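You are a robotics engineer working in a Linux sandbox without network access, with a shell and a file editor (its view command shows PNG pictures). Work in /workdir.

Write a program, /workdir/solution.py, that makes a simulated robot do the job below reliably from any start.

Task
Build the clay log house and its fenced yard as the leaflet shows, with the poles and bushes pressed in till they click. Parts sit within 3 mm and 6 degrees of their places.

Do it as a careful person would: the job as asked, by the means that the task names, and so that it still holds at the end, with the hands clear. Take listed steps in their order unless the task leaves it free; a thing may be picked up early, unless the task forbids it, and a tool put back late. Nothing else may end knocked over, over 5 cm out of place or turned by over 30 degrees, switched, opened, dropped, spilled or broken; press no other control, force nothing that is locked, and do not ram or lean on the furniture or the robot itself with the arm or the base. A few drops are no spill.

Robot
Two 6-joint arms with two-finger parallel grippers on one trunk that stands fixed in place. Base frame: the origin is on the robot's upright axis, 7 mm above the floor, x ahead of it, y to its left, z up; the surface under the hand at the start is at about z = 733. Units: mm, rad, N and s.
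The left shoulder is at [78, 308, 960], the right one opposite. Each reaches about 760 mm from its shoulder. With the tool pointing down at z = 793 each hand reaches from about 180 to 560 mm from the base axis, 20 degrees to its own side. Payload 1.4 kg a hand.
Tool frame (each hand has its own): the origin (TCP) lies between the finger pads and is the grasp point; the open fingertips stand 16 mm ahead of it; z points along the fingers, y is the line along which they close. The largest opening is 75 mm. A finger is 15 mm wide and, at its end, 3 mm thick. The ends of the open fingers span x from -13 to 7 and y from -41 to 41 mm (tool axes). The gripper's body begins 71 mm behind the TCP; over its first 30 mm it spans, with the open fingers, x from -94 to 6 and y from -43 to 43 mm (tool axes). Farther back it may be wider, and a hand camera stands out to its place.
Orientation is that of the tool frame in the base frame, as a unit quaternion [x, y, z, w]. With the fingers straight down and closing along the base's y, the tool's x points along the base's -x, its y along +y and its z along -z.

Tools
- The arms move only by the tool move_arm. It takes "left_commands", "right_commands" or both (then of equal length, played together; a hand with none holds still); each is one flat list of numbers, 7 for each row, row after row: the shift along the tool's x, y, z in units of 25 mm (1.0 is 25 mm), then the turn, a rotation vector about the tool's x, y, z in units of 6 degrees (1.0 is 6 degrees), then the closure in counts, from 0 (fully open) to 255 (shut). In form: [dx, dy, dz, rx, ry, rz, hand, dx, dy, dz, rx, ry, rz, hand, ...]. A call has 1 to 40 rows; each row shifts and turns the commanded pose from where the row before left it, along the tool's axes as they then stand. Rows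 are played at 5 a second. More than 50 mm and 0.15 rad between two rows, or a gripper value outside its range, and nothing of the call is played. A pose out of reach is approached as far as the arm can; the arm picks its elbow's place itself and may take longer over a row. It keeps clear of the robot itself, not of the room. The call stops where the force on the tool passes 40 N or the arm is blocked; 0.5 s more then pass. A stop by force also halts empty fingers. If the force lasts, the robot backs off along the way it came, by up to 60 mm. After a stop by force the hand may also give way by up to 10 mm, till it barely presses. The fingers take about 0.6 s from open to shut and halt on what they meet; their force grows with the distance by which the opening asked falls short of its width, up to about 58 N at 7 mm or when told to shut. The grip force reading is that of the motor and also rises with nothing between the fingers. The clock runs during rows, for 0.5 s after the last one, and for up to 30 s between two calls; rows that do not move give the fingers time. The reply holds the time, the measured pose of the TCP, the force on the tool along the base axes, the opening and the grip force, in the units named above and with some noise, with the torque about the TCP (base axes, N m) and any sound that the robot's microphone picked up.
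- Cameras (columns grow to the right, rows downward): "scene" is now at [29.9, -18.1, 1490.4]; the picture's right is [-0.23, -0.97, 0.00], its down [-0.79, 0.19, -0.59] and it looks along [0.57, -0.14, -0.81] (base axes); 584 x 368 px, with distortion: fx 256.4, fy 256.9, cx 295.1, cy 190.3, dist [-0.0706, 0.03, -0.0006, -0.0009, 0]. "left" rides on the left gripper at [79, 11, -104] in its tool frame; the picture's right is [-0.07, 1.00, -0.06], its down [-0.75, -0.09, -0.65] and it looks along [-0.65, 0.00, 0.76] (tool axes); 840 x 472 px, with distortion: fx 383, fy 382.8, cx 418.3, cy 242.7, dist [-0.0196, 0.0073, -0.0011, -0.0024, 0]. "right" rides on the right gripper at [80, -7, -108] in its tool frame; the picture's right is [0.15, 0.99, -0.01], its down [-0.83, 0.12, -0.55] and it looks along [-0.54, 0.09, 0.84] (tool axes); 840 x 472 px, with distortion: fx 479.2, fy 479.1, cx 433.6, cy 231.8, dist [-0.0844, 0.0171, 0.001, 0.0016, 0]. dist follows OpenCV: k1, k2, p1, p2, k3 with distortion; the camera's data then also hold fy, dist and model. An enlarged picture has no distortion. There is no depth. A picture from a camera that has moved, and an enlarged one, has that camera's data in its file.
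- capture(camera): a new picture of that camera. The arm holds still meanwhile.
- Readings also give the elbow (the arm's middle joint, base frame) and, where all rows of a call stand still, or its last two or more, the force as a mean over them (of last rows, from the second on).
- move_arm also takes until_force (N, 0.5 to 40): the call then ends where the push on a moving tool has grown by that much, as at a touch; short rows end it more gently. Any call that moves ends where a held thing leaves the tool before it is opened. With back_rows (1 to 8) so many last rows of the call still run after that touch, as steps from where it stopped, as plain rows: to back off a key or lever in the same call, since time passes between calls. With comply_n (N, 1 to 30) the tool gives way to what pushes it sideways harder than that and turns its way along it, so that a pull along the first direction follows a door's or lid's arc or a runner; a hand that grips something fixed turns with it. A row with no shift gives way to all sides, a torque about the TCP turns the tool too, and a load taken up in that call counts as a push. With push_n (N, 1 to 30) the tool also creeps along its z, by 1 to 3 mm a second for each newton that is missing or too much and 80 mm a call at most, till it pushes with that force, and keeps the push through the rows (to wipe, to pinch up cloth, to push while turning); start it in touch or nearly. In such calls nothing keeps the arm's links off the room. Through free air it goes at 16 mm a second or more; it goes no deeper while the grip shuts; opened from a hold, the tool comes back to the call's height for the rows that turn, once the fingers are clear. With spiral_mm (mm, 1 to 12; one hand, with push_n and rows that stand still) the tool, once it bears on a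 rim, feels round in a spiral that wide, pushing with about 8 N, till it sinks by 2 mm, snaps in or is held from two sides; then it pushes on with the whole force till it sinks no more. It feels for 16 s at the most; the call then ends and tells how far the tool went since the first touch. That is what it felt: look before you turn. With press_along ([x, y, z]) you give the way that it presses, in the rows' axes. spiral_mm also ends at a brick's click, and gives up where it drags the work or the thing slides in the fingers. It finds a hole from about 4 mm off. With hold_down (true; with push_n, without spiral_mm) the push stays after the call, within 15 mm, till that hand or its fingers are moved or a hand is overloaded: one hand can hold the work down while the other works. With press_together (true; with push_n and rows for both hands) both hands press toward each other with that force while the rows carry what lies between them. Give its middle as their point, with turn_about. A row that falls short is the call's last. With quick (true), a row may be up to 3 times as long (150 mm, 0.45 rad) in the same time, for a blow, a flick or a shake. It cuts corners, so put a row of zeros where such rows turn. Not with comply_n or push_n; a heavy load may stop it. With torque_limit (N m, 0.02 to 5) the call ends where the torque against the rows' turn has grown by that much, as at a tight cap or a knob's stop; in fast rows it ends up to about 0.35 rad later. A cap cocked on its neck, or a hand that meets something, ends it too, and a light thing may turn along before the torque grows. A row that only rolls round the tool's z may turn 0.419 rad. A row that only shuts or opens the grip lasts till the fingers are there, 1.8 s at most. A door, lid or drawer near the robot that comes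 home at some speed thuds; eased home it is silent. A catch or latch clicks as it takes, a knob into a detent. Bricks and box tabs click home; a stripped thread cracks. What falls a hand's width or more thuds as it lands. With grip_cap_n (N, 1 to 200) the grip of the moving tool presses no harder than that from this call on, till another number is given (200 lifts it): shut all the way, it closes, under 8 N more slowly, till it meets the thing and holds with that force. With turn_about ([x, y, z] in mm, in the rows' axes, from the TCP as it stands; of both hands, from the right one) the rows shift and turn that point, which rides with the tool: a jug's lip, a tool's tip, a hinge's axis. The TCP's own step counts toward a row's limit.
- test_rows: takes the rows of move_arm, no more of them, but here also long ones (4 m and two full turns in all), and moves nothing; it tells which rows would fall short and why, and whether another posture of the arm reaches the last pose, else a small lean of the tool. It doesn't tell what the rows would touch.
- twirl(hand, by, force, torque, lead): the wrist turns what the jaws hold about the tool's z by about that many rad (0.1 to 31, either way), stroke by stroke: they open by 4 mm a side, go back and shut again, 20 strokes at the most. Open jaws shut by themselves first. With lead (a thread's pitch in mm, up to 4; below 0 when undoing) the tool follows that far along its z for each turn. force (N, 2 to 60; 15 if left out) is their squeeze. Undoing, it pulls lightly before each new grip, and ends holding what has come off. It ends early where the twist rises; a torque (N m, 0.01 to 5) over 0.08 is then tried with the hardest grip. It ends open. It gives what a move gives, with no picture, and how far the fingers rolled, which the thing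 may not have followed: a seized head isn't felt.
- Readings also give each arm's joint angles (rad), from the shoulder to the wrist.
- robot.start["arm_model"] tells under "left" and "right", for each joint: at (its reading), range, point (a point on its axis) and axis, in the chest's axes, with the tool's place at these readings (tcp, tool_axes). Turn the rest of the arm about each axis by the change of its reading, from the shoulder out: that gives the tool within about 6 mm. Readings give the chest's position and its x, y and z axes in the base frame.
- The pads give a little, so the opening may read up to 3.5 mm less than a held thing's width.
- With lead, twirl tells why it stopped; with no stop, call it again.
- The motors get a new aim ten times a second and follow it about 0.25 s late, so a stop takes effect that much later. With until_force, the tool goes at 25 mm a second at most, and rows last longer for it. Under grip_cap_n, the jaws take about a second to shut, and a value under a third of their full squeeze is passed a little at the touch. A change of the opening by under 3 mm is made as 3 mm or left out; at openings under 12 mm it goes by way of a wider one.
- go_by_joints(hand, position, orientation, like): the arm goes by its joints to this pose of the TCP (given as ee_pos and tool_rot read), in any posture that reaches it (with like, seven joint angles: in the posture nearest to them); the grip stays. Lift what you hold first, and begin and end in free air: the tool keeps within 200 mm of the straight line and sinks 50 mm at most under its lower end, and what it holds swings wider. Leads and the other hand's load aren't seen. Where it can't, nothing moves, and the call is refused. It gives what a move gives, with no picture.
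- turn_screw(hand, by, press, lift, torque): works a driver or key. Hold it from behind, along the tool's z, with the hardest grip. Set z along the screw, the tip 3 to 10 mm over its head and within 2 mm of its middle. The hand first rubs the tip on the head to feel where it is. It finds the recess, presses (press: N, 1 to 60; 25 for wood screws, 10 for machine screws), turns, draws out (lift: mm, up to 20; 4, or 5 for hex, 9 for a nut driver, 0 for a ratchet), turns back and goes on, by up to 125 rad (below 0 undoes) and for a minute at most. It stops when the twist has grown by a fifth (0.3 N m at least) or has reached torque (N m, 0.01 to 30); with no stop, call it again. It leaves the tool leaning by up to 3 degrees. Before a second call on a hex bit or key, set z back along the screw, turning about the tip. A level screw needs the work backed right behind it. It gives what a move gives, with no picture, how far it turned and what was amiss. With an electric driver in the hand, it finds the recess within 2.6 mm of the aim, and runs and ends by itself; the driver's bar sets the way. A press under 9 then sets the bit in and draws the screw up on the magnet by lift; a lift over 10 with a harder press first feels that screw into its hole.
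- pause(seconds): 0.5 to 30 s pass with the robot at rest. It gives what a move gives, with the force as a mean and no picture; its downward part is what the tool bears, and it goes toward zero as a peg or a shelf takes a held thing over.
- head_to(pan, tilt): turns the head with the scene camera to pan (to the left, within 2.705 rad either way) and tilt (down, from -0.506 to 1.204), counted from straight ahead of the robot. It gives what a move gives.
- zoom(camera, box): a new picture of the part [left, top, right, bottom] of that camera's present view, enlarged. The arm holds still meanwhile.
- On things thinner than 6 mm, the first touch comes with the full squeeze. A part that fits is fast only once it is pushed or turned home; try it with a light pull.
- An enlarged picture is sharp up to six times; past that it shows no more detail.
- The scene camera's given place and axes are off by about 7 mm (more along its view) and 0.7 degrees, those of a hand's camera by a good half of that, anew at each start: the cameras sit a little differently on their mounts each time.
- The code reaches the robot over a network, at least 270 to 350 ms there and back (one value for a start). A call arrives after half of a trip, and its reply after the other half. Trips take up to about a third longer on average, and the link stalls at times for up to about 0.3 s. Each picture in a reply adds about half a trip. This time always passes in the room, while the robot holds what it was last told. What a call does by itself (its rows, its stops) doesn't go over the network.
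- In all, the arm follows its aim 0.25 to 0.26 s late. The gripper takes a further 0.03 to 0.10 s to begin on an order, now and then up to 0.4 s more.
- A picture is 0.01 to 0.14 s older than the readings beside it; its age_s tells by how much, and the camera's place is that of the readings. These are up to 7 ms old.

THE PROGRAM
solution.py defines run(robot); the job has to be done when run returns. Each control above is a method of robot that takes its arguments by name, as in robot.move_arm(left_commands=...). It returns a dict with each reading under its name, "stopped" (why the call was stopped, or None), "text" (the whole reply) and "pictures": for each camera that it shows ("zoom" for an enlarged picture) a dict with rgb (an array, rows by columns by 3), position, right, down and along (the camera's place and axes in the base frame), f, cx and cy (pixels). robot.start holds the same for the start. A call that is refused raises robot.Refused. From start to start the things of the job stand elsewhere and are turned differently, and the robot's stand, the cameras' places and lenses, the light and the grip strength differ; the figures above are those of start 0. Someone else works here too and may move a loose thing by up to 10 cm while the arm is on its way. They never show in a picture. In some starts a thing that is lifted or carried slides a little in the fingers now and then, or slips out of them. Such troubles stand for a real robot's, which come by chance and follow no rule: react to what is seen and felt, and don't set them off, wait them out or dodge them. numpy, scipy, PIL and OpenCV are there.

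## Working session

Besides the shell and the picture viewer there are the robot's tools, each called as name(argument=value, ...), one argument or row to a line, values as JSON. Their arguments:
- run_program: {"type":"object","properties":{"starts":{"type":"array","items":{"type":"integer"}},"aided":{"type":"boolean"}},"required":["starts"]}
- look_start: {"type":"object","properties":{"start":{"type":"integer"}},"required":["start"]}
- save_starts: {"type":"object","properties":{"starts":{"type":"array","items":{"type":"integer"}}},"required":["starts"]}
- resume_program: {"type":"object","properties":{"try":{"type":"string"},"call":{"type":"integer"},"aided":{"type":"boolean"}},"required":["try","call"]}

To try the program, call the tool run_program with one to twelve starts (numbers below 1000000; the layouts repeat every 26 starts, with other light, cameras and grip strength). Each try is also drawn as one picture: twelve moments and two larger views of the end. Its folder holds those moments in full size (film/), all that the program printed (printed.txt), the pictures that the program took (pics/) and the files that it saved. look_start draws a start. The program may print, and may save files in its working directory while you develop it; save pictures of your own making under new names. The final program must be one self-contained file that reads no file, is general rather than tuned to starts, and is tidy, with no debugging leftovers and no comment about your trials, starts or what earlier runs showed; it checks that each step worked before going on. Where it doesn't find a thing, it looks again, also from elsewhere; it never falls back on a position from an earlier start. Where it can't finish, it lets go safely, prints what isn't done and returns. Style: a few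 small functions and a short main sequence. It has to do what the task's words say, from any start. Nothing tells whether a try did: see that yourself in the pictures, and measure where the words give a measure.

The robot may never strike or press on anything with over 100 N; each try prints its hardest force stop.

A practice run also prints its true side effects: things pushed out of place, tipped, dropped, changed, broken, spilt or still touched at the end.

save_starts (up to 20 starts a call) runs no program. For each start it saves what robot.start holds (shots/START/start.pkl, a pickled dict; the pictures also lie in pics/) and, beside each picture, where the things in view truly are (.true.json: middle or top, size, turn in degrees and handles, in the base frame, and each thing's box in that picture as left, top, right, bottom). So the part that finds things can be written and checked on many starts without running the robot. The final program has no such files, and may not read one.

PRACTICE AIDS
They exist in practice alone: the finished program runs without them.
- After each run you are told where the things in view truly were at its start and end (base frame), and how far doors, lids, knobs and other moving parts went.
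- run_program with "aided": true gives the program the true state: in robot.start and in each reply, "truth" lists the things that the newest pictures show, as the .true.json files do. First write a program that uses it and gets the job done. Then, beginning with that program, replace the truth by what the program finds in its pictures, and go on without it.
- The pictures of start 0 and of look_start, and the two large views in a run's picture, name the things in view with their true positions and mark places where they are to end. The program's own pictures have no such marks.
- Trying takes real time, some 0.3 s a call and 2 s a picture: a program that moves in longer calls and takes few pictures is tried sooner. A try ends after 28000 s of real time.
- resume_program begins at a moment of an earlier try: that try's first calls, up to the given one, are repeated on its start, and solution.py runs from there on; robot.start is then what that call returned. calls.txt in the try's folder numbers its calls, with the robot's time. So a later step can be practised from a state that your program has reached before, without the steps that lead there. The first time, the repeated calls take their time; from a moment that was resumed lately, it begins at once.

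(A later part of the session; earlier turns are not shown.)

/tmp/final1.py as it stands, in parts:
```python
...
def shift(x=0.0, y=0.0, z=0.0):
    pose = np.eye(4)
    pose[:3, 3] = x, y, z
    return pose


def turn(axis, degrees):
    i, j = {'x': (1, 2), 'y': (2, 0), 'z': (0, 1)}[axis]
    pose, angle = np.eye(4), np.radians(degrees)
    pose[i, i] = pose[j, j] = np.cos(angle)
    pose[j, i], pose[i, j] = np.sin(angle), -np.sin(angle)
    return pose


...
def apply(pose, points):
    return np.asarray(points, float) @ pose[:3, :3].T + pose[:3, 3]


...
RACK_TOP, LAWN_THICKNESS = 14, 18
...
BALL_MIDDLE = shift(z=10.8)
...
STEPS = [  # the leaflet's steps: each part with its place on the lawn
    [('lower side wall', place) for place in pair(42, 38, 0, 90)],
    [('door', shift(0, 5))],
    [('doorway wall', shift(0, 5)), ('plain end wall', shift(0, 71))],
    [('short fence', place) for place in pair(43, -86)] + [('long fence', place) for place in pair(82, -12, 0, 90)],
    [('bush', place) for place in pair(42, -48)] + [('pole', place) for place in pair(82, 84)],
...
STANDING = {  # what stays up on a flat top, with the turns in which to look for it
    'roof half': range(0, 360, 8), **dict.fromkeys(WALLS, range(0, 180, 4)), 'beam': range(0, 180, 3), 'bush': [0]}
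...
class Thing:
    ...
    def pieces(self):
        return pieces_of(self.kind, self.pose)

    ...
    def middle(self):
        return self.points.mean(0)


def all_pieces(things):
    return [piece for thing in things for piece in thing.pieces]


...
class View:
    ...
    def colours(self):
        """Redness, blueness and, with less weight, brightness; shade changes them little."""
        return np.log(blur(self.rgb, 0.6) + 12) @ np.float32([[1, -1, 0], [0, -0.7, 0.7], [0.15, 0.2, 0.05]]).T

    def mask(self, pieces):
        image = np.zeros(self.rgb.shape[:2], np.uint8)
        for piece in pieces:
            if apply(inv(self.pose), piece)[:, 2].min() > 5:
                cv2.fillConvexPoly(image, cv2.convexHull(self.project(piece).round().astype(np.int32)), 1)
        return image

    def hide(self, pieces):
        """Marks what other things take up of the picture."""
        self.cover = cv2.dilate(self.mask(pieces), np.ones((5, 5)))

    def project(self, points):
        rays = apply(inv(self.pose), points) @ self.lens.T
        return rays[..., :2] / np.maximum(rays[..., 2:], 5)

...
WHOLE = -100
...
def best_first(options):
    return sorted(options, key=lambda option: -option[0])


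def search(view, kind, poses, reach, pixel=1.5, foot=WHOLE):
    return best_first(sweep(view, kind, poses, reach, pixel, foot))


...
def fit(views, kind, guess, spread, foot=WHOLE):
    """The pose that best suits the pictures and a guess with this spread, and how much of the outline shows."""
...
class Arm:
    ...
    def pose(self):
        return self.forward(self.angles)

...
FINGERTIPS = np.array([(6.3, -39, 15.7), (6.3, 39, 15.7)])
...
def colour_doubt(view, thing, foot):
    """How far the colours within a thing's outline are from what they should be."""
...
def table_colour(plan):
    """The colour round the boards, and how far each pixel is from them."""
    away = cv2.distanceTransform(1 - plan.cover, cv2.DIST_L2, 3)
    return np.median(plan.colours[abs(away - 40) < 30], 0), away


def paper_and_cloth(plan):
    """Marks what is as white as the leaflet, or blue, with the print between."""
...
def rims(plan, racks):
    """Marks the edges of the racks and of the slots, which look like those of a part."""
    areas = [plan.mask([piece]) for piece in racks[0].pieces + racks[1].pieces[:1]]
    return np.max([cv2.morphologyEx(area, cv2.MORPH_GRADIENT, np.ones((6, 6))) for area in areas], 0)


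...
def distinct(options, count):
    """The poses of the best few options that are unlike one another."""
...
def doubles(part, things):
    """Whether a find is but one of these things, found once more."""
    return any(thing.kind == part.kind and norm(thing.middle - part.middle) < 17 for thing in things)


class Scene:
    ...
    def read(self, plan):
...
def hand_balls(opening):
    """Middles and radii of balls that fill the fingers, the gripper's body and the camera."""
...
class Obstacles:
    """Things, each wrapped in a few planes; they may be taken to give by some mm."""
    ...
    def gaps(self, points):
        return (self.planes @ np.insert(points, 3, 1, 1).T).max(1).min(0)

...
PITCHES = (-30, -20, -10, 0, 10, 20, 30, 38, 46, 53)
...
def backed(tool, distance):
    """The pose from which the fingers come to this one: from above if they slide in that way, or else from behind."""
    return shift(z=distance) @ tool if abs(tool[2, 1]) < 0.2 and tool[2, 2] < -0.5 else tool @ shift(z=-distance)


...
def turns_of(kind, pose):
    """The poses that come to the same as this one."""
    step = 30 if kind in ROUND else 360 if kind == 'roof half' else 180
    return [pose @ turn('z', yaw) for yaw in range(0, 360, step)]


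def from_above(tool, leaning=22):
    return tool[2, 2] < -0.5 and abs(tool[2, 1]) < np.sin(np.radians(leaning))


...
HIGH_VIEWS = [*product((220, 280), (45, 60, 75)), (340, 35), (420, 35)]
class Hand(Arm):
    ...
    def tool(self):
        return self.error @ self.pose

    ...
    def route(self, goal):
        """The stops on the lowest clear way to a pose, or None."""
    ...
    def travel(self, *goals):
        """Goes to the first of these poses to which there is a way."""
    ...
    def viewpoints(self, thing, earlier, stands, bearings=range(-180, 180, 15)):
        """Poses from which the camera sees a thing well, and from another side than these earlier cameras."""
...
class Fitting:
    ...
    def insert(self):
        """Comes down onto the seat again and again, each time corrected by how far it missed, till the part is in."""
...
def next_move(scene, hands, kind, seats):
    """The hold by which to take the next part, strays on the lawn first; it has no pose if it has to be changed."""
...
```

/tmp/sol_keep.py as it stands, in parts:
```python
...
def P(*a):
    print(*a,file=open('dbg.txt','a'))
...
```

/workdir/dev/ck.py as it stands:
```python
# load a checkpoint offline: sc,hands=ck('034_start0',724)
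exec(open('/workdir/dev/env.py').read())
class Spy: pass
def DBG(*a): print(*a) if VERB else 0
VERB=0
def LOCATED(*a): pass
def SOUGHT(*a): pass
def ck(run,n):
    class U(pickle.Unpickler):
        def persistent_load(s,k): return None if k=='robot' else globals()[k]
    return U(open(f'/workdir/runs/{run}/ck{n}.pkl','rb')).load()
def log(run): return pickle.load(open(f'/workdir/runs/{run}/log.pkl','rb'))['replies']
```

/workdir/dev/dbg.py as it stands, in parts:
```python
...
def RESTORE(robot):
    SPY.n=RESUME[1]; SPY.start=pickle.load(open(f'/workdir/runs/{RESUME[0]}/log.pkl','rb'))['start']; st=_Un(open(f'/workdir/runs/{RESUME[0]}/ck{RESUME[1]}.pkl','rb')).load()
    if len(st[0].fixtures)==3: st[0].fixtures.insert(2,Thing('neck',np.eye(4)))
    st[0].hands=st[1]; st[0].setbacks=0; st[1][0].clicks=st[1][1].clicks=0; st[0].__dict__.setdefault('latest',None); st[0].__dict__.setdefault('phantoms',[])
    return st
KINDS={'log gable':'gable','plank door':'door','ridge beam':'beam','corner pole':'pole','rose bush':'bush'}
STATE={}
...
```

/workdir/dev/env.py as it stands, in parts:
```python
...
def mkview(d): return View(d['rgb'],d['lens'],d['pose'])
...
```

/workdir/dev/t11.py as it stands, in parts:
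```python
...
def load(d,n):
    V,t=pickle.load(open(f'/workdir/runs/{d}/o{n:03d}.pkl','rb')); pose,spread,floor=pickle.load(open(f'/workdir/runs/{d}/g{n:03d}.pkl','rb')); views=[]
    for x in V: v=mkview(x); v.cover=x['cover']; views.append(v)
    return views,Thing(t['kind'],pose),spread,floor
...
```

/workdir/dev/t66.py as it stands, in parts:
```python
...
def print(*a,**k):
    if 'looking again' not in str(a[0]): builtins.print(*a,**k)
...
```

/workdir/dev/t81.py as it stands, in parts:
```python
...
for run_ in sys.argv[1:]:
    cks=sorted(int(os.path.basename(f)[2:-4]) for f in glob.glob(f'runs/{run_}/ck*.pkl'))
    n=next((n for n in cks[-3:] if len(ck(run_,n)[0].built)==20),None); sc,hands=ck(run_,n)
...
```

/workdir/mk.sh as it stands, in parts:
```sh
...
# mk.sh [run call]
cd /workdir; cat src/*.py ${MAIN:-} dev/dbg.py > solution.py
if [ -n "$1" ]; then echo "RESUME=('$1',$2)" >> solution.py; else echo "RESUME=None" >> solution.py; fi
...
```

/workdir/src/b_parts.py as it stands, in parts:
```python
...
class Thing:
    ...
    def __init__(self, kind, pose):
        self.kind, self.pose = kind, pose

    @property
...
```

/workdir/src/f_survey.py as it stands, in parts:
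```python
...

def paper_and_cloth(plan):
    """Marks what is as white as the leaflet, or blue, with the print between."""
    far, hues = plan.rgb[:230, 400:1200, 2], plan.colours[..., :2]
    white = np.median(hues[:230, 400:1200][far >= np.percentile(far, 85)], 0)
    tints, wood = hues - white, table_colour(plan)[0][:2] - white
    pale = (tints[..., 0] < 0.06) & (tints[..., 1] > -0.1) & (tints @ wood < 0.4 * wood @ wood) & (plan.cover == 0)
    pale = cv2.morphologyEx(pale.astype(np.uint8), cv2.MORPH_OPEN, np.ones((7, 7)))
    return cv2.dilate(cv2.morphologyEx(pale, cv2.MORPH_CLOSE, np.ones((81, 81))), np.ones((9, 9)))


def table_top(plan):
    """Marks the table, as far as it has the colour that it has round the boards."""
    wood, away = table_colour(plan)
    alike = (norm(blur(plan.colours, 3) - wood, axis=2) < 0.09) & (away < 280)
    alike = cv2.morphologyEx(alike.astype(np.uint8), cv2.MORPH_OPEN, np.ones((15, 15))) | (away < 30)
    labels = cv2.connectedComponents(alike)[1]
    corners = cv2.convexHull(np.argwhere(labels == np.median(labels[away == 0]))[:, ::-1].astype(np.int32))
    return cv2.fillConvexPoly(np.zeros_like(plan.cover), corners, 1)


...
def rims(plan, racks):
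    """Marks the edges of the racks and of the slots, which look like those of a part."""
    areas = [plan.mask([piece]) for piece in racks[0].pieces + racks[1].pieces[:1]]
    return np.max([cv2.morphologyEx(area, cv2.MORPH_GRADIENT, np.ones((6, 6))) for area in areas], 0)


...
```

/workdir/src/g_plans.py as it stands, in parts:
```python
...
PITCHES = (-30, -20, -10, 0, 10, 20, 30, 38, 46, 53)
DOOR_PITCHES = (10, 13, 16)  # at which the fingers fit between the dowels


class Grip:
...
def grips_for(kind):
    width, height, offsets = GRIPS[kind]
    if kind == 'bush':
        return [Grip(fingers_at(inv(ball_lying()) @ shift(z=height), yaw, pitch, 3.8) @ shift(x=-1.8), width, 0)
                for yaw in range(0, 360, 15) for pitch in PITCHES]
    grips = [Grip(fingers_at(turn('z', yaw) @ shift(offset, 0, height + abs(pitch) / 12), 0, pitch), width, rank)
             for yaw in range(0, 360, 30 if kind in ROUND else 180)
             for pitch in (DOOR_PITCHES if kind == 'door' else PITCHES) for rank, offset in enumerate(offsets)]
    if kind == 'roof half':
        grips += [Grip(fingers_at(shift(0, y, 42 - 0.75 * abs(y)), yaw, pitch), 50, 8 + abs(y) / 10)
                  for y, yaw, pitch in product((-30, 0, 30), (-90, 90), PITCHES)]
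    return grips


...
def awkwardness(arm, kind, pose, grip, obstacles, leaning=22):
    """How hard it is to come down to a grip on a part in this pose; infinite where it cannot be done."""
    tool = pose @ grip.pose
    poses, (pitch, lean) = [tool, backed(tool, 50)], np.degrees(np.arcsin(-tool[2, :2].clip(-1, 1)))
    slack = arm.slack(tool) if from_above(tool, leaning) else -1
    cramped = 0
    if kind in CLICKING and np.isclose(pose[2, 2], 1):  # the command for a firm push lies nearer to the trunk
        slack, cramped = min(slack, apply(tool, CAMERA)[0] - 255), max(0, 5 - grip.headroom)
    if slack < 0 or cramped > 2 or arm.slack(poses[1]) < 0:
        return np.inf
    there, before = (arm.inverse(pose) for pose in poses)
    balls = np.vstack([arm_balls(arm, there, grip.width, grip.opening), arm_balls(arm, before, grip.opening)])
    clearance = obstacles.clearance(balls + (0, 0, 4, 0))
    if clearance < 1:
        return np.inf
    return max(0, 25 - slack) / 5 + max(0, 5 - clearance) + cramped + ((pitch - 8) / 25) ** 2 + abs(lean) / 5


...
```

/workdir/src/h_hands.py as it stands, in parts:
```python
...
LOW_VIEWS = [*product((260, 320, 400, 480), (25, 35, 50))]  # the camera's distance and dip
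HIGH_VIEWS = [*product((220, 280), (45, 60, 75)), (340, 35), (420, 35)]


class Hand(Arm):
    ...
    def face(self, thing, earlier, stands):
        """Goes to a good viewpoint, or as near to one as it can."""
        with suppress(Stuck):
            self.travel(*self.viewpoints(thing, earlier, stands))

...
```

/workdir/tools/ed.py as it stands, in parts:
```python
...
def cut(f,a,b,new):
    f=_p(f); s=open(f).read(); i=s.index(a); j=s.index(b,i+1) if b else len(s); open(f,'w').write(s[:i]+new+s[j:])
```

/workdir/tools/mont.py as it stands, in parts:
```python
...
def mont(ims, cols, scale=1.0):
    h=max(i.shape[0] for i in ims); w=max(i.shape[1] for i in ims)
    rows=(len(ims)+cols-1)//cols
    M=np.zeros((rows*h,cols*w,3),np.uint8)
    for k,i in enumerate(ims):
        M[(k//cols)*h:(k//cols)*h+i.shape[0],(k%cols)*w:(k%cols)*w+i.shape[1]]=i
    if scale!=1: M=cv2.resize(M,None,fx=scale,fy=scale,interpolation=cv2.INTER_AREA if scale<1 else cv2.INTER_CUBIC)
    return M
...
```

```bash
cd /workdir && cat > dev/t63.py <<'EOF'
exec(open('/workdir/dev/ck.py').read())
import re
for op,z,yaw,pitch,lean,start,t in pickle.load(open('/workdir/runs/068_start204/probe.pkl','rb')):
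    m=re.findall(r'row (\d): ([^;]*); short by ([\d.]+)',t)
    if not m: print(op,z,yaw,pitch,lean,t[:80]); continue
    x=120+float(m[-1][2]); tool=shift(x-290)@start
    B=hand_balls(op); P=apply(tool,B[:,:3]); 
    d=np.where(P[:,2]<897,P[:,0]-165,np.hypot(np.maximum(P[:,0]-165,0),P[:,2]-897))-B[:,3]
    print(op,z,yaw,pitch,lean,len(m),m[-1][1][-12:],'tcp x',x,'tip x',apply(tool,(0,0,16))[0].round(),'gap',d.min().round(1),B[d.argmin()])
EOF
python3 dev/t63.py
```

```text
75 772 0 0 0 1 robot's body tcp x 204.0 tip x 204.0 gap -76.0 [  85.    0. -115.   30.]
75 772 0 20 0 1 robot's body tcp x 164.0 tip x 159.0 gap -17.9 [  85.    0. -115.   30.]
75 772 0 38 0 1 robot's body tcp x 153.0 tip x 143.0 gap -26.8 [  5.28 -39.22  14.5    1.72]
75 772 0 53 0 1 robot's body tcp x 144.0 tip x 131.0 gap -37.5 [  5.28 -39.22  14.5    1.72]
75 772 30 20 0 1 robot's body tcp x 186.0 tip x 181.0 gap -17.9 [  85.    0. -115.   30.]
75 772 30 38 0 1 robot's body tcp x 178.0 tip x 169.0 gap -19.7 [ 5.28 39.22 14.5   1.72]
75 772 60 20 0 1 robot's body tcp x 210.0 tip x 207.0 gap -2.5 [  85.    0. -115.   30.]
75 772 60 38 0 1 robot's body tcp x 204.0 tip x 199.0 gap -3.2 [ 5.28 39.22 14.5   1.72]
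75 772 90 0 0 1 robot's body tcp x 226.0 tip x 226.0 gap -7.0 [ -62.   32. -100.   36.]
75 772 90 0 20 1 robot's body tcp x 202.0 tip x 197.0 gap -6.5 [-5.66 39.22 14.5   1.72]
75 772 90 0 35 1 robot's body tcp x 201.0 tip x 192.0 gap -6.2 [-5.66 39.22 14.5   1.72]
75 772 90 0 47 1 robot's body tcp x 201.0 tip x 189.0 gap -3.1 [-5.66 39.22 14.5   1.72]
75 772 90 30 20 1 robot's body tcp x 220.0 tip x 215.0 gap 1.6 [-67.23  48.55 -50.    11.05]
75 772 90 30 35 1 robot's body tcp x 213.0 tip x 205.0 gap 2.7 [-67.23  48.55 -50.    11.05]
75 772 90 -20 20 1 robot's body tcp x 204.0 tip x 199.0 gap -4.8 [ 5.28 39.22 14.5   1.72]
75 822 0 0 0 1 robot's body tcp x 227.0 tip x 227.0 gap 10.0 [  85.    0. -115.   30.]
75 822 0 20 0 1 robot's body tcp x 183.0 tip x 178.0 gap 6.4 [  5.28 -39.22  14.5    1.72]
75 822 0 38 0 1 robot's body tcp x 178.0 tip x 168.0 gap -1.8 [  5.28 -39.22  14.5    1.72]
75 822 0 53 0 1 he shoulder) tcp x 125.0 tip x 112.0 gap -56.5 [  5.28 -39.22  14.5    1.72]
75 822 30 20 0 1 robot's body tcp x 193.0 tip x 188.0 gap -1.9 [ 5.28 39.22 14.5   1.72]
75 822 30 38 0 1 robot's body tcp x 197.0 tip x 188.0 gap -0.7 [ 5.28 39.22 14.5   1.72]
75 822 60 20 0 1 robot's body tcp x 208.0 tip x 205.0 gap 0.4 [ -4.05  48.55 -50.    11.05]
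75 822 60 38 0 1 robot's body tcp x 206.0 tip x 201.0 gap -1.2 [ 5.28 39.22 14.5   1.72]
75 822 90 0 0 1 robot's body tcp x 218.0 tip x 218.0 gap -6.6 [-67.23  48.55 -50.    11.05]
75 822 90 0 20 1 robot's body tcp x 206.0 tip x 201.0 gap -2.5 [-5.66 39.22 14.5   1.72]
75 822 90 0 35 1 robot's body tcp x 205.0 tip x 196.0 gap -2.2 [-5.66 39.22 14.5   1.72]
75 822 90 0 47 1 robot's body tcp x 202.0 tip x 190.0 gap -2.1 [-5.66 39.22 14.5   1.72]
75 822 90 30 20 1 robot's body tcp x 220.0 tip x 215.0 gap 1.6 [-67.23  48.55 -50.    11.05]
75 822 90 30 35 1 robot's body tcp x 213.0 tip x 205.0 gap 2.7 [-67.23  48.55 -50.    11.05]
75 822 90 -20 20 1 robot's body tcp x 206.0 tip x 201.0 gap -2.8 [ 5.28 39.22 14.5   1.72]
30 772 0 0 0 1 robot's body tcp x 204.0 tip x 204.0 gap -76.0 [  85.    0. -115.   30.]
30 772 0 20 0 1 robot's body tcp x 164.0 tip x 159.0 gap -17.9 [  85.    0. -115.   30.]
30 772 0 38 0 1 robot's body tcp x 153.0 tip x 143.0 gap -26.8 [  5.28 -16.72  14.5    1.72]
30 772 0 53 0 1 robot's body tcp x 144.0 tip x 131.0 gap -37.5 [  5.28 -16.72  14.5    1.72]
30 772 30 20 0 1 robot's body tcp x 175.0 tip x 170.0 gap -17.9 [  85.    0. -115.   30.]
30 772 30 38 0 1 robot's body tcp x 168.0 tip x 159.0 gap -18.4 [ 5.28 16.72 14.5   1.72]
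30 772 60 20 0 1 robot's body tcp x 192.0 tip x 189.0 gap -16.1 [  85.    0. -115.   30.]
30 772 60 38 0 1 robot's body tcp x 184.0 tip x 179.0 gap -3.7 [ 5.28 16.72 14.5   1.72]
30 772 90 0 0 1 robot's body tcp x 204.0 tip x 204.0 gap -29.0 [ -62.   32. -100.   36.]
30 772 90 0 20 1 robot's body tcp x 181.0 tip x 176.0 gap -15.9 [ -26.   32. -100.   36.]
30 772 90 0 35 1 robot's body tcp x 176.0 tip x 167.0 gap -12.7 [-5.66 16.72 14.5   1.72]
30 772 90 0 47 1 robot's body tcp x 173.0 tip x 161.0 gap -15.7 [-5.66 16.72 14.5   1.72]
30 772 90 30 20 1 robot's body tcp x 198.0 tip x 193.0 gap -14.1 [ -62.   32. -100.   36.]
30 772 90 30 35 1 robot's body tcp x 197.0 tip x 189.0 gap 1.7 [ -62.   32. -100.   36.]
30 772 90 -20 20 1 robot's body tcp x 183.0 tip x 178.0 gap -12.9 [ -26.   32. -100.   36.]
30 822 0 0 0 1 robot's body tcp x 227.0 tip x 227.0 gap 10.0 [  85.    0. -115.   30.]
30 822 0 20 0 1 robot's body tcp x 183.0 tip x 178.0 gap 6.4 [  5.28 -16.72  14.5    1.72]
30 822 0 38 0 1 robot's body tcp x 178.0 tip x 168.0 gap -1.8 [  5.28 -16.72  14.5    1.72]
30 822 0 53 0 1 he shoulder) tcp x 125.0 tip x 112.0 gap -56.5 [  5.28 -16.72  14.5    1.72]
30 822 30 20 0 1 robot's body tcp x 182.0 tip x 177.0 gap -1.7 [ 5.28 16.72 14.5   1.72]
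30 822 30 38 0 1 robot's body tcp x 185.0 tip x 176.0 gap -1.4 [ 5.28 16.72 14.5   1.72]
30 822 60 20 0 1 robot's body tcp x 188.0 tip x 185.0 gap -9.4 [ -26.   32. -100.   36.]
30 822 60 38 0 1 robot's body tcp x 186.0 tip x 181.0 gap -1.7 [ 5.28 16.72 14.5   1.72]
30 822 90 0 0 1 robot's body tcp x 194.0 tip x 194.0 gap -11.0 [ -62.   32. -100.   36.]
30 822 90 0 20 1 robot's body tcp x 184.0 tip x 179.0 gap -3.4 [-5.66 16.72 14.5   1.72]
30 822 90 0 35 1 robot's body tcp x 187.0 tip x 178.0 gap -1.7 [-5.66 16.72 14.5   1.72]
30 822 90 0 47 1 robot's body tcp x 187.0 tip x 175.0 gap -1.7 [-5.66 16.72 14.5   1.72]
30 822 90 30 20 1 robot's body tcp x 201.0 tip x 196.0 gap -11.1 [ -62.   32. -100.   36.]
30 822 90 30 35 1 robot's body tcp x 197.0 tip x 189.0 gap 1.7 [ -62.   32. -100.   36.]
30 822 90 -20 20 1 robot's body tcp x 184.0 tip x 179.0 gap -3.7 [ 5.28 16.72 14.5   1.72]
0 772 0 0 0 1 robot's body tcp x 204.0 tip x 204.0 gap -76.0 [  85.    0. -115.   30.]
0 772 0 20 0 1 robot's body tcp x 164.0 tip x 159.0 gap -17.9 [  85.    0. -115.   30.]
0 772 0 38 0 1 robot's body tcp x 153.0 tip x 143.0 gap -26.8 [ 5.28 -1.72 14.5   1.72]
0 772 0 53 0 1 robot's body tcp x 144.0 tip x 131.0 gap -37.5 [ 5.28 -1.72 14.5   1.72]
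0 772 30 20 0 1 robot's body tcp x 166.0 tip x 161.0 gap -17.9 [  85.    0. -115.   30.]
0 772 30 38 0 1 robot's body tcp x 160.0 tip x 151.0 gap -18.9 [ 5.28  1.72 14.5   1.72]
0 772 60 20 0 1 robot's body tcp x 185.0 tip x 182.0 gap -17.9 [  85.    0. -115.   30.]
0 772 60 38 0 1 robot's body tcp x 176.0 tip x 171.0 gap -11.7 [ -26.   32. -100.   36.]
0 772 90 0 0 1 robot's body tcp x 204.0 tip x 204.0 gap -29.0 [ -62.   32. -100.   36.]
0 772 90 0 20 1 robot's body tcp x 178.0 tip x 173.0 gap -18.9 [ -26.   32. -100.   36.]
0 772 90 0 35 1 robot's body tcp x 162.0 tip x 153.0 gap -14.4 [-5.66  1.72 14.5   1.72]
0 772 90 0 47 1 robot's body tcp x 158.0 tip x 146.0 gap -20.5 [-5.66  1.72 14.5   1.72]
0 772 90 30 20 1 robot's body tcp x 197.0 tip x 192.0 gap -15.1 [ -62.   32. -100.   36.]
0 772 90 30 35 1 robot's body tcp x 189.0 tip x 181.0 gap -6.3 [ -62.   32. -100.   36.]
0 772 90 -20 20 1 robot's body tcp x 175.0 tip x 170.0 gap -20.9 [ -26.   32. -100.   36.]
0 822 0 0 0 1 robot's body tcp x 227.0 tip x 227.0 gap 10.0 [  85.    0. -115.   30.]
0 822 0 20 0 1 robot's body tcp x 183.0 tip x 178.0 gap 6.4 [ 5.28 -1.72 14.5   1.72]
0 822 0 38 0 1 robot's body tcp x 178.0 tip x 168.0 gap -1.8 [ 5.28 -1.72 14.5   1.72]
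0 822 0 53 0 1 he shoulder) tcp x 125.0 tip x 112.0 gap -56.5 [ 5.28 -1.72 14.5   1.72]
0 822 30 20 0 1 robot's body tcp x 174.0 tip x 169.0 gap -2.2 [ 5.28  1.72 14.5   1.72]
0 822 30 38 0 1 robot's body tcp x 177.0 tip x 168.0 gap -1.9 [ 5.28  1.72 14.5   1.72]
0 822 60 20 0 1 robot's body tcp x 175.0 tip x 172.0 gap -20.6 [ -26.   32. -100.   36.]
0 822 60 38 0 1 robot's body tcp x 173.0 tip x 168.0 gap -14.7 [ -26.   32. -100.   36.]
0 822 90 0 0 1 robot's body tcp x 178.0 tip x 178.0 gap -11.0 [ -62.   32. -100.   36.]
0 822 90 0 20 1 robot's body tcp x 169.0 tip x 164.0 gap -5.0 [ -26.   32. -100.   36.]
0 822 90 0 35 1 robot's body tcp x 173.0 tip x 164.0 gap -3.4 [-5.66  1.72 14.5   1.72]
0 822 90 0 47 1 robot's body tcp x 176.0 tip x 164.0 gap -2.5 [-5.66  1.72 14.5   1.72]
0 822 90 30 20 1 robot's body tcp x 197.0 tip x 192.0 gap -15.1 [ -62.   32. -100.   36.]
0 822 90 30 35 1 robot's body tcp x 183.0 tip x 175.0 gap -12.3 [ -62.   32. -100.   36.]
0 822 90 -20 20 1 robot's body tcp x 169.0 tip x 164.0 gap -4.6 [ 5.28  1.72 14.5   1.72]
```

```bash
cd /workdir && cat > dev/t64.py <<'EOF'
exec(open('/workdir/dev/ck.py').read())
sc,hands=ck('067_start204',600)
for x,y in ((189,-299),(189,-200),(189,-80),(189,-390),(150,-470),(230,-300)):
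    t=Thing('bush',shift(x,y,sc.height))
    for h in hands:
        print(x,y,h.name,{s:len(h.viewpoints(t,[],[s])) for s in HIGH_VIEWS+[(220,88),(280,88),(220,100),(280,100),(180,90)] if h.viewpoints(t,[],[s])})
EOF
python3 dev/t64.py
cat > dev/t65.py <<'EOF'
exec(open('/workdir/dev/ck.py').read())
sc,hands=ck('067_start208',771)
plan=sc.plan; sc.parts=[p for p in sc.parts if p.kind!='beam']
d=pickle.load(open('/workdir/runs/067_start208/s842.pkl','rb')); v=mkview(d['plan']); v.grass=plan.grass; plan=v
plan.hide(all_pieces(sc.house+sc.parts+sc.fixtures[1:2])); plan.cover|=sc.paper|rims(plan,sc.racks)
rests=[turn('z',y) for y in STANDING['beam']]; found=[]
for spot in product(range(90, 740, 160), range(-560, 700, 160), [sc.height + 6]):
    if plan.project(spot)[1] < len(plan.rgb): found += search(plan,'beam',[shift(*spot) @ r for r in rests],85,2)[:2]
print([(round(s,2),p[:2,3].round()) for s,p in best_first(found)[:10]])
for p in distinct(found,10):
    s,q=fit([plan],'beam',p,(5,5,6,4,4,5)); t=Thing('beam',q)
    col=np.median(plan.colours[cv2.erode(plan.mask(t.pieces),np.ones((3,3)))>plan.cover],0)
    print(q[:3,3],round(s,2),round(colour_doubt(plan,t,WHOLE),2),col-plan.grass)
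im=np.ascontiguousarray(plan.rgb[...,::-1]); im[plan.cover>0]//=2; cv2.imwrite('/workdir/v/a.png',im[200:,300:])
EOF
python3 dev/t65.py
```

```text
189 -299 left {(420, 35): 1}
189 -299 right {(220, 100): 4, (280, 100): 4}
189 -200 left {(340, 35): 2, (420, 35): 2}
189 -200 right {(280, 60): 1, (220, 88): 2, (280, 88): 1, (220, 100): 3, (280, 100): 3}
189 -80 left {(280, 45): 1, (340, 35): 3, (420, 35): 3, (280, 100): 1}
189 -80 right {(280, 45): 2, (280, 60): 2, (340, 35): 1, (220, 88): 2, (280, 88): 1, (220, 100): 3, (280, 100): 2}
189 -390 left {}
189 -390 right {(220, 88): 2, (280, 88): 1, (220, 100): 5, (280, 100): 2}
150 -470 left {}
150 -470 right {(220, 75): 4, (280, 45): 1, (280, 60): 2, (280, 75): 2, (220, 88): 8, (280, 88): 8, (220, 100): 8, (280, 100): 4, (180, 90): 5}
230 -300 left {(420, 35): 2}
230 -300 right {(220, 75): 4, (280, 60): 1, (280, 75): 4, (220, 88): 8, (280, 88): 8, (220, 100): 7, (280, 100): 5, (180, 90): 5}
[(np.float32(0.72), array([ 498., -300.])), (np.float32(0.67), array([ 556., -298.])), (np.float32(0.66), array([ 378., -440.])), (np.float32(0.66), array([ 494., -446.])), (np.float32(0.66), array([ 495., -445.])), (np.float32(0.64), array([ 440., -296.])), (np.float32(0.63), array([ 378., -442.])), (np.float32(0.56), array([ 382., -294.])), (np.float32(0.5), array([541., 342.])), (np.float32(0.48), array([540., 341.]))]
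[ 494.31 -298.47  758.85] 0.61 0.09 [ 0.36  1.14 -0.02]
[ 552.29 -300.21  758.42] 0.62 0.07 [ 0.38  1.13 -0.03]
[ 378.61 -440.37  754.23] 0.31 0.09 [0.36 1.13 0.02]
[ 493.24 -440.45  756.33] 0.55 0.11 [0.34 1.14 0.  ]
[ 438.52 -298.5   754.49] 0.28 0.15 [0.3  1.16 0.06]
[ 380.76 -295.42  756.79] 0.34 0.14 [0.31 1.16 0.04]
[540.84 341.52 752.24] 0.2 0.14 [ 0.31  1.13 -0.09]
[ 333.88 -450.65  752.66] 0.35 0.09 [0.36 1.23 0.19]
[ 494.17 -471.12  752.57] 0.21 0.12 [0.33 1.14 0.03]
[ 551.48 -469.4   754.54] 0.4 0.11 [0.34 1.14 0.  ]
```

View /workdir/v/a.png

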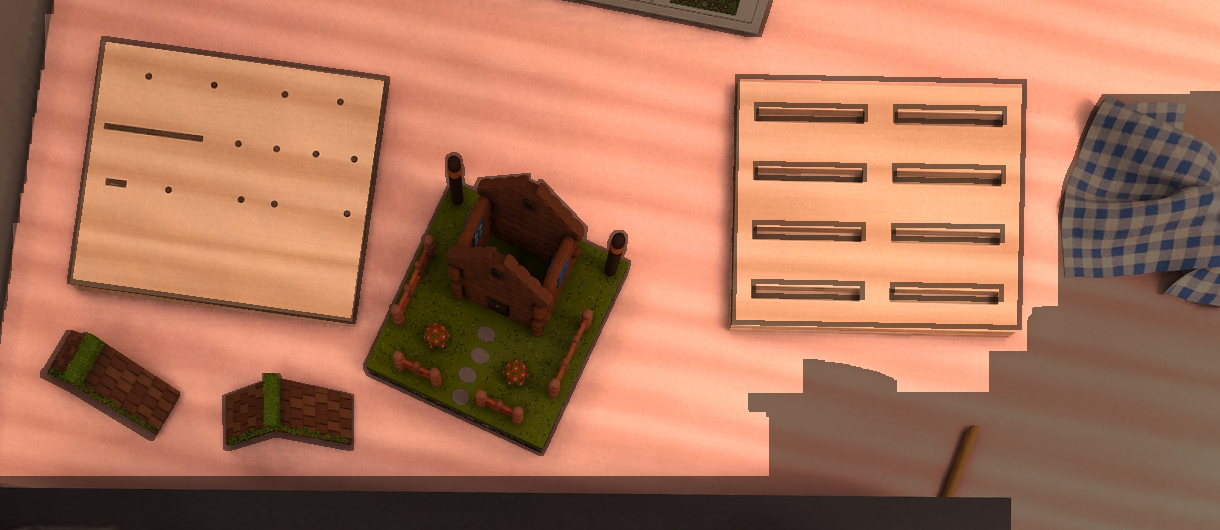

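```bash
cd /workdir && cat > dev/t66.py <<'EOF'
exec(open('/workdir/dev/ck.py').read())
sc,hands=ck('067_start208',771)
ims=[]
for n in (138,165,842):
    plan=mkview(pickle.load(open(f'/workdir/runs/067_start208/s{n}.pkl','rb'))['plan'])
    plan.hide(all_pieces(sc.house+sc.racks))
    far, hues = plan.rgb[:230, 400:1200, 2], plan.colours[..., :2]
    white = np.median(hues[:230, 400:1200][far >= np.percentile(far, 85)], 0)
    tints, wood = hues - white, table_colour(plan)[0][:2] - white
    pale = (tints[..., 0] < 0.06) & (tints[..., 1] > -0.1) & (tints @ wood < 0.4 * wood @ wood) & (plan.cover == 0)
    pale = cv2.morphologyEx(pale.astype(np.uint8), cv2.MORPH_OPEN, np.ones((7, 7)))
    sub=pale[560:690,1050:1400]>0
    print(n,white,wood,sub.sum(),np.median(plan.rgb[560:690,1050:1400][sub],0) if sub.any() else '',plan.rgb[620,900],plan.rgb[100,900])
    im=np.ascontiguousarray(plan.rgb[...,::-1]); im[pale>0]=(255,0,0); ims.append(im)
cv2.imwrite('/workdir/v/a.png',mont(ims,2,.45))
EOF
python3 dev/t66.py; python3 - <<'EOF'
import cv2,glob,numpy as np,sys
sys.path.insert(0,'/workdir/tools'); from mont import mont
fs=[f'/workdir/runs/067_start208/pics/{n}_zoom.png' for n in range(152,167)]
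ims=[i for i in map(cv2.imread,fs) if i is not None]
print([(i[...,2]>=253).mean().round(2) for i in ims])
cv2.imwrite('/workdir/v/b.png',mont(ims,5,.4))
EOF
```

```text
138 [ 0.2  -0.12] [ 0.21 -0.02] 7796 [255. 198. 162.] [255 186 155] [243 194 162]
165 [ 0.21 -0.12] [ 0.21 -0.02] 9942 [255. 196. 162.] [255 184 154] [242 194 161]
842 [ 0.2  -0.12] [ 0.21 -0.02] 10324 [255. 197. 162.] [253 180 147] [240 194 160]
[np.float64(0.11), np.float64(0.56), np.float64(0.29), np.float64(0.0), np.float64(0.0), np.float64(0.4), np.float64(0.24), np.float64(0.01), np.float64(0.0), np.float64(0.37), np.float64(0.19), np.float64(0.02), np.float64(0.0)][ WARN:0@0.032] global loadsave.cpp:275 findDecoder imread_('/workdir/runs/067_start208/pics/155_zoom.png'): can't open/read file: check file path/integrity
[ WARN:0@0.103] global loadsave.cpp:275 findDecoder imread_('/workdir/runs/067_start208/pics/166_zoom.png'): can't open/read file: check file path/integrity
```

View /workdir/v/a.png

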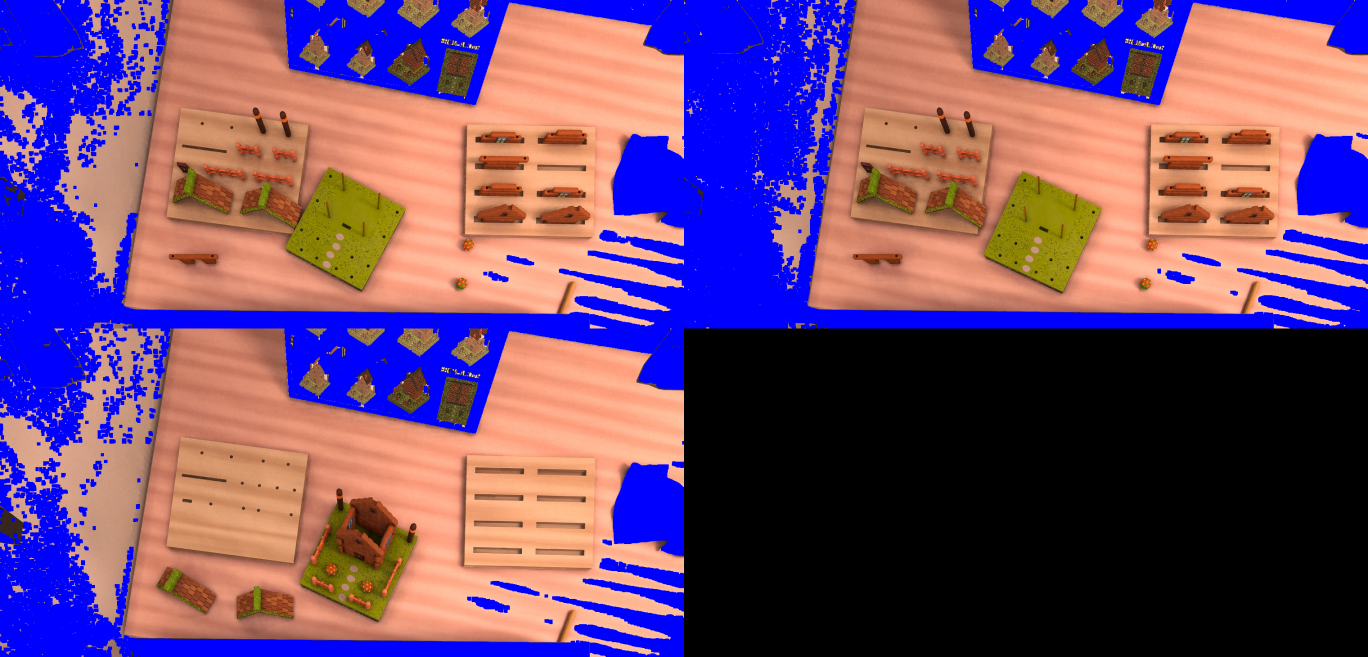

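View /workdir/v/b.png

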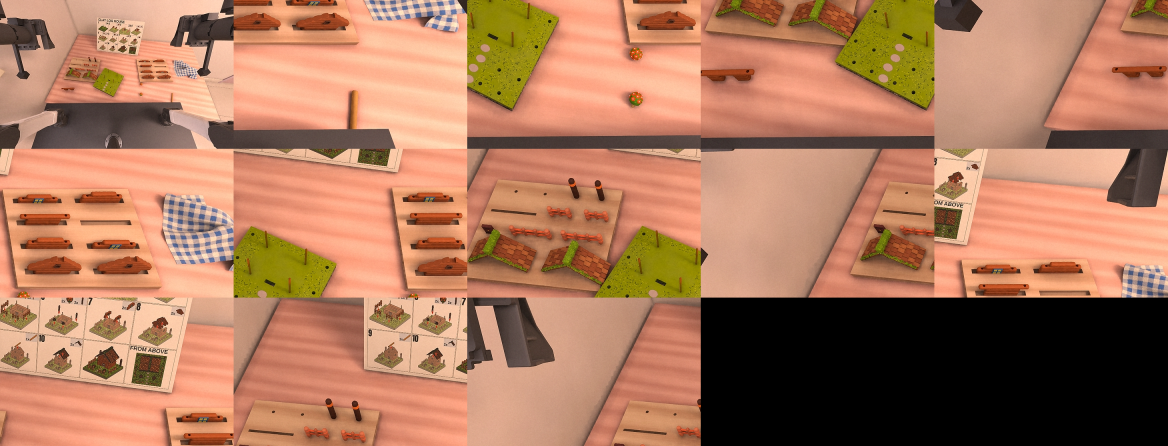

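```bash
cd /workdir && grep -n "GLARE\|glare\|TRUNK\|STEEP\|\.first" src/*.py; grep -n "phantoms" src/*.py; cat tools/ed.py
```

```text
src/f_survey.py:182:        self.latest, self.phantoms = None, []  # the part last dealt with; finds that a closer look has disproved
src/f_survey.py:261:        self.gather_seated(plan, 0.25, self.phantoms)
src/f_survey.py:292:                plan.hide(all_pieces(self.house[fallen:] + self.parts + self.phantoms + self.fixtures[1:2]))
src/f_survey.py:301:                (self.phantoms if doubles(part, self.house + self.parts) else self.parts).append(part)
src/h_hands.py:213:                scene.phantoms.append(part)
src/k_main.py:120:    scene.phantoms = [] if scene.missing else scene.phantoms[-2:]
src/k_main.py:122:        scene.phantoms.append(kept.pop())
src/k_main.py:156:            scene.margin, scene.phantoms = 15, []
def _p(f): return '/workdir/'+f if '/' in f else f'/workdir/src/{f}.py'
def sub(f,a,b):
    f=_p(f); s=open(f).read(); assert s.count(a)>=1,(f,a); open(f,'w').write(s.replace(a,b))
def cut(f,a,b,new):
    f=_p(f); s=open(f).read(); i=s.index(a); j=s.index(b,i+1) if b else len(s); open(f,'w').write(s[:i]+new+s[j:])
```

```bash
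cd /workdir && cp -r src /tmp/src_bak16 && python3 - <<'EOF'
exec(open('tools/ed.py').read())
sub('f_survey','''    """Marks what is as white as the leaflet, or blue, with the print between."""
    far, hues = plan.rgb[:230, 400:1200, 2], plan.colours[..., :2]
    white = np.median(hues[:230, 400:1200][far >= np.percentile(far, 85)], 0)
''','''    """Marks what is as white as the leaflet, or blue, with the print between; overexposed wood only looks white."""
    far, hues = plan.rgb[:230, 400:1200], plan.colours[..., :2]
    leaflet = far[..., 2] >= np.percentile(far[..., 2], 85)
    white = np.median(hues[:230, 400:1200][leaflet], 0)
    glare = plan.rgb[..., 0] > max(248, np.median(far[leaflet, 0]) + 4)
''')
sub('f_survey','''    pale = cv2.morphologyEx(pale.astype(np.uint8), cv2.MORPH_OPEN''','''    pale = cv2.morphologyEx((pale & ~glare).astype(np.uint8), cv2.MORPH_OPEN''')
sub('f_survey','''    areas = [plan.mask([piece]) for piece in racks[0].pieces + racks[1].pieces[:1]]
''','''    boards = [np.vstack([rack.pieces[0], rack.pieces[0] - (0, 0, RACK_TOP)]) for rack in racks]
    areas = [plan.mask([piece]) for piece in racks[0].pieces + racks[1].pieces[:1] + boards]
''')
sub('b_parts','''        self.kind, self.pose = kind, pose
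''','''        self.kind, self.pose, self.first_pose = kind, pose, pose
''')
sub('k_main','scene.phantoms[-2:]','scene.phantoms[-4:]')
sub('k_main','''        scene.phantoms.append(kept.pop())
''','''        scene.phantoms += [kept.pop(), Thing(scene.latest.kind, scene.latest.first_pose)]
''')
sub('g_plans','''for yaw in range(0, 360, 15) for pitch in PITCHES]''','''for yaw in range(0, 360, 15) for pitch in (-48, -40, *PITCHES)]''')
sub('g_plans','''DOOR_PITCHES = (10, 13, 16)  # at which the fingers fit between the dowels
''','''DOOR_PITCHES = (10, 13, 16)  # at which the fingers fit between the dowels
TRUNK = Obstacles([Thing('trunk', np.eye(4))])
''')
sub('g_plans','''    slack = arm.slack(tool) if from_above(tool, leaning) else -1
    cramped = 0
''','''    if not from_above(tool, leaning):
        return np.inf
    slack, cramped = min(arm.slack(tool), 2 * TRUNK.gaps(apply(poses[1], FINGERTIPS)).min() - 12), 0
''')
sub('h_hands','''(340, 35), (420, 35)]
''','''(340, 35), (420, 35)]
STEEP_VIEWS = [*product((220, 280), (88, 100))]  # for things close to the trunk
''')
sub('h_hands','''self.travel(*self.viewpoints(thing, earlier, stands))''','''self.travel(*self.viewpoints(thing, earlier, stands) or self.viewpoints(thing, earlier, STEEP_VIEWS))''')
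sub('dev/dbg.py',"    return st\n","    for t in st[0].parts: t.__dict__.setdefault('first_pose',t.pose)\n    return st\n")
EOF
cat > dev/t67.py <<'EOF'
exec(open('/workdir/dev/ck.py').read())
sc,hands=ck('067_start204',498); sc.hands=hands; sc.setbacks=0
b=[p for p in sc.parts if p.kind=='bush'][0]; p0=b.pose.copy()
kind,place=list(chain(*STEPS))[len(sc.built)]; seats=turns_of(kind,sc.lawn.pose@place)
c=(p0@BALL_MIDDLE)[:3,3]
for dx,dy,yaw in [(0,0,0),(-6,0,0),(-10,0,0),(0,0,90),(0,0,180),(0,0,270),(0,100,0),(0,200,0),(0,-80,0),(8,0,0)]:
    b.pose=shift(dx,dy)@shift(*c)@turn('z',yaw)@shift(*-c)@p0; t0=time.time()
    try:
        t=next_move(sc,hands,kind,seats); tool=b.pose@t.grip.pose
        print(dx,dy,yaw,round(t.cost,1),t.arm.name,tool[:3,3],tool[:3,2],tool[:3,1],None if t.pose is None else t.pose[:3,3],t.arm.route(backed(tool,50)) is not None,round(time.time()-t0,1))
    except Trouble as e: print(dx,dy,yaw,e)
EOF
python3 dev/t67.py
```

```text
0 0 0 15.1 right [ 198.33 -299.18  769.5 ] [-0.65 -0.01 -0.76] [-0.02  1.    0.01] [ 250.8  -352.27  753.48] True 6.3
-6 0 0 8.3 right [ 192.33 -299.18  769.5 ] [-0.65 -0.01 -0.76] [-0.02  1.    0.01] None True 1.3
-10 0 0 12.3 right [ 188.33 -299.18  769.5 ] [-0.65 -0.01 -0.76] [-0.02  1.    0.01] None True 1.2
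0 0 90 14.6 right [ 198.29 -299.05  769.54] [-0.65 -0.02 -0.76] [-0.02  1.   -0.01] [ 247.73 -265.8   753.48] True 7.2
0 0 180 14.6 right [ 198.15 -299.09  769.69] [-0.63 -0.02 -0.77] [-0.02  1.   -0.01] [ 250.8  -217.27  753.48] True 8.7
0 0 270 12.1 right [ 198.19 -299.22  769.65] [-0.64 -0.01 -0.77] [-0.02  1.    0.01] [ 247.73 -280.8   753.48] True 5.0
0 100 0 9.7 right [ 198.07 -201.58  769.48] [-0.63  0.16 -0.76] [0.24 0.97 0.  ] None True 1.7
0 200 0 no bush can be brought to its place
0 -80 0 6.2 right [ 198.33 -379.18  769.5 ] [-0.65 -0.01 -0.76] [-0.02  1.    0.01] None True 1.4
8 0 0 11.7 right [ 205.2  -303.82  769.48] [-0.57  0.31 -0.76] [ 0.48  0.88 -0.  ] [306.19 -46.49 766.28] True 0.1
```

```bash
cd /workdir && cat > dev/t68.py <<'EOF'
# paper mask before/after on the first plan of every stored run
exec(open('/workdir/dev/ck.py').read())
new=paper_and_cloth
src=open('/tmp/src_bak16/f_survey.py').read(); exec(src[src.index('def paper_and_cloth'):src.index('def table_top')]); old=paper_and_cloth
seen=set(); ims=[]
for d in sorted(glob.glob('/workdir/runs/0[4-6]*'))[::-1]:
    st=d.split('start')[1]; cks=sorted(int(os.path.basename(f)[2:-4]) for f in glob.glob(d+'/ck*.pkl'))
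    if st in seen or not cks or cks[0]>110: continue
    try: sc,hands=ck(os.path.basename(d),cks[0])
    except Exception as e: continue
    seen.add(st); plan=sc.plan; plan.hide(all_pieces(sc.house+sc.racks)); a,b=old(plan),new(plan)
    if (a!=b).sum()>300:
        print(st,(a!=b).sum()); im=np.ascontiguousarray(plan.rgb[...,::-1]); im[b>0]//=2; im[a>b,0]=255; ims.append(im)
print(len(seen))
if ims: cv2.imwrite('/workdir/v/a.png',mont(ims[:9],3,.3))
EOF
timeout 400 python3 dev/t68.py
```

```text
208 69233
177 3932
175 33538
51 15893
47 9369
107 2391
104 387
56
```

View /workdir/v/a.png

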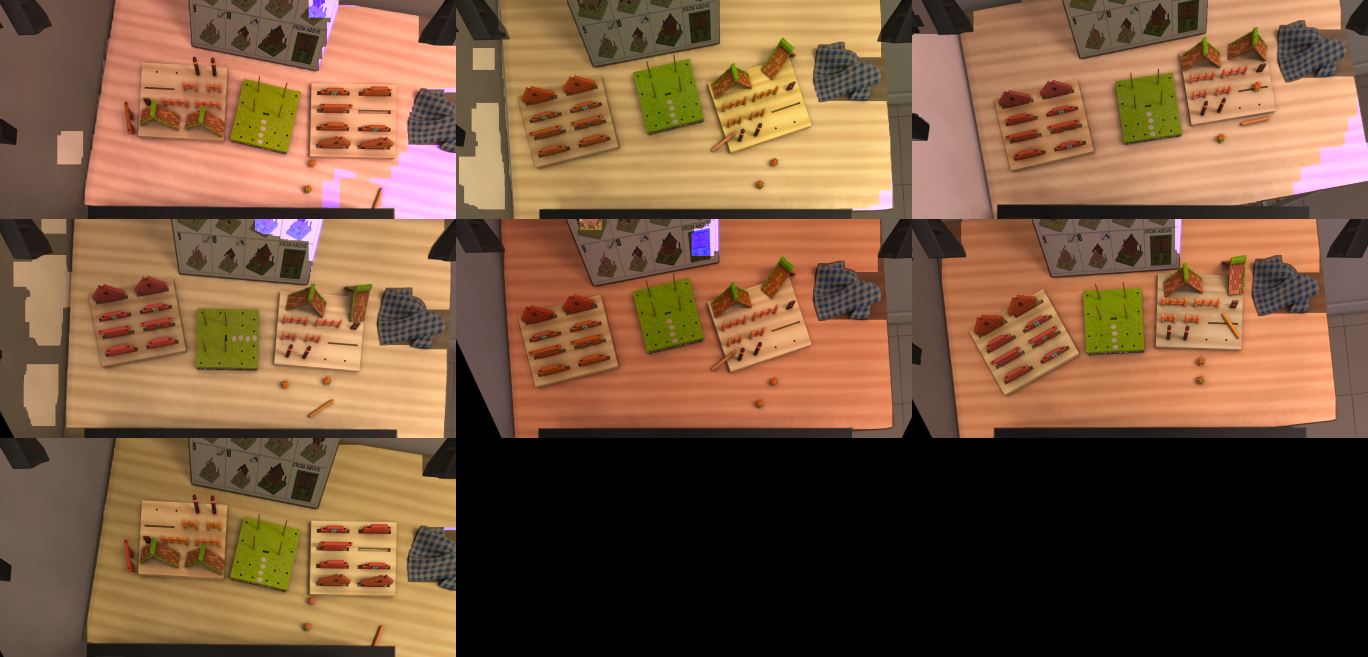

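```bash
cd /workdir && python3 - <<'EOF'
exec(open('tools/ed.py').read())
cut('f_survey','def paper_and_cloth','def table_top','''def paper_and_cloth(plan):
    """Marks what is as white as the leaflet at the table's far side, or blue, with the print between."""
    far, hues = plan.rgb[:230, 400:1200, 2], plan.colours[..., :2]
    white = np.median(hues[:230, 400:1200][far >= np.percentile(far, 85)], 0)
    tints, wood = hues - white, table_colour(plan)[0][:2] - white
    pale = (tints[..., 0] < 0.06) & (tints[..., 1] > -0.1) & (tints @ wood < 0.4 * wood @ wood) & (plan.cover == 0)
    pale[290:] &= plan.rgb[290:, :, 0] < 249  # overexposed wood only looks white
    pale = cv2.morphologyEx(pale.astype(np.uint8), cv2.MORPH_OPEN, np.ones((7, 7)))
    return cv2.dilate(cv2.morphologyEx(pale, cv2.MORPH_CLOSE, np.ones((81, 81))), np.ones((9, 9)))


''')
EOF
timeout 200 python3 dev/t68.py
cat > dev/t69.py <<'EOF'
# re-read stored plans; compare the beam and bushes with the checkpoint's
exec(open('/workdir/dev/ck.py').read())
def SURVEYED(*a): pass
for a in sys.argv[1:]:
    run,_,n=a.partition(':'); d='/workdir/runs/'+run
    n=int(n) if n else min(int(os.path.basename(f)[2:-4]) for f in glob.glob(d+'/ck*.pkl'))
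    sc,hands=ck(run,n); sc.hands=hands; old=sc.parts; sc.parts=[]; sc.racks=[]; sc.phantoms=[]
    sc.read(sc.plan)
    print(a,'missing',sc.missing,'changed',[(p.kind,p.middle.round().tolist()) for p in sc.parts if not doubles(p,old)],flush=True)
EOF
export OMP_NUM_THREADS=1 OPENBLAS_NUM_THREADS=1
(timeout 350 python3 dev/t69.py 067_start208:165 067_start204 065_start159 065_start165 065_start167 065_start171 065_start172 & timeout 350 python3 dev/t69.py 065_start174 065_start175 065_start177 065_start178 065_start180 065_start181 065_start192; wait)
```

```text
208 61523
177 3890
175 33476
104 387
56
065_start174 missing [] changed []
067_start208:165 missing [] changed [('beam', [207.0, -454.0, 753.0])]
065_start175 missing [] changed []
067_start204 missing [] changed []
065_start177 missing [] changed []
065_start159 missing [] changed []
065_start178 missing ['bush'] changed []
065_start165 missing [] changed []
065_start180 missing [] changed []
065_start167 missing [] changed []
065_start181 missing [] changed []
065_start171 missing [] changed []
065_start172 missing [] changed []
065_start192 missing [] changed []
```

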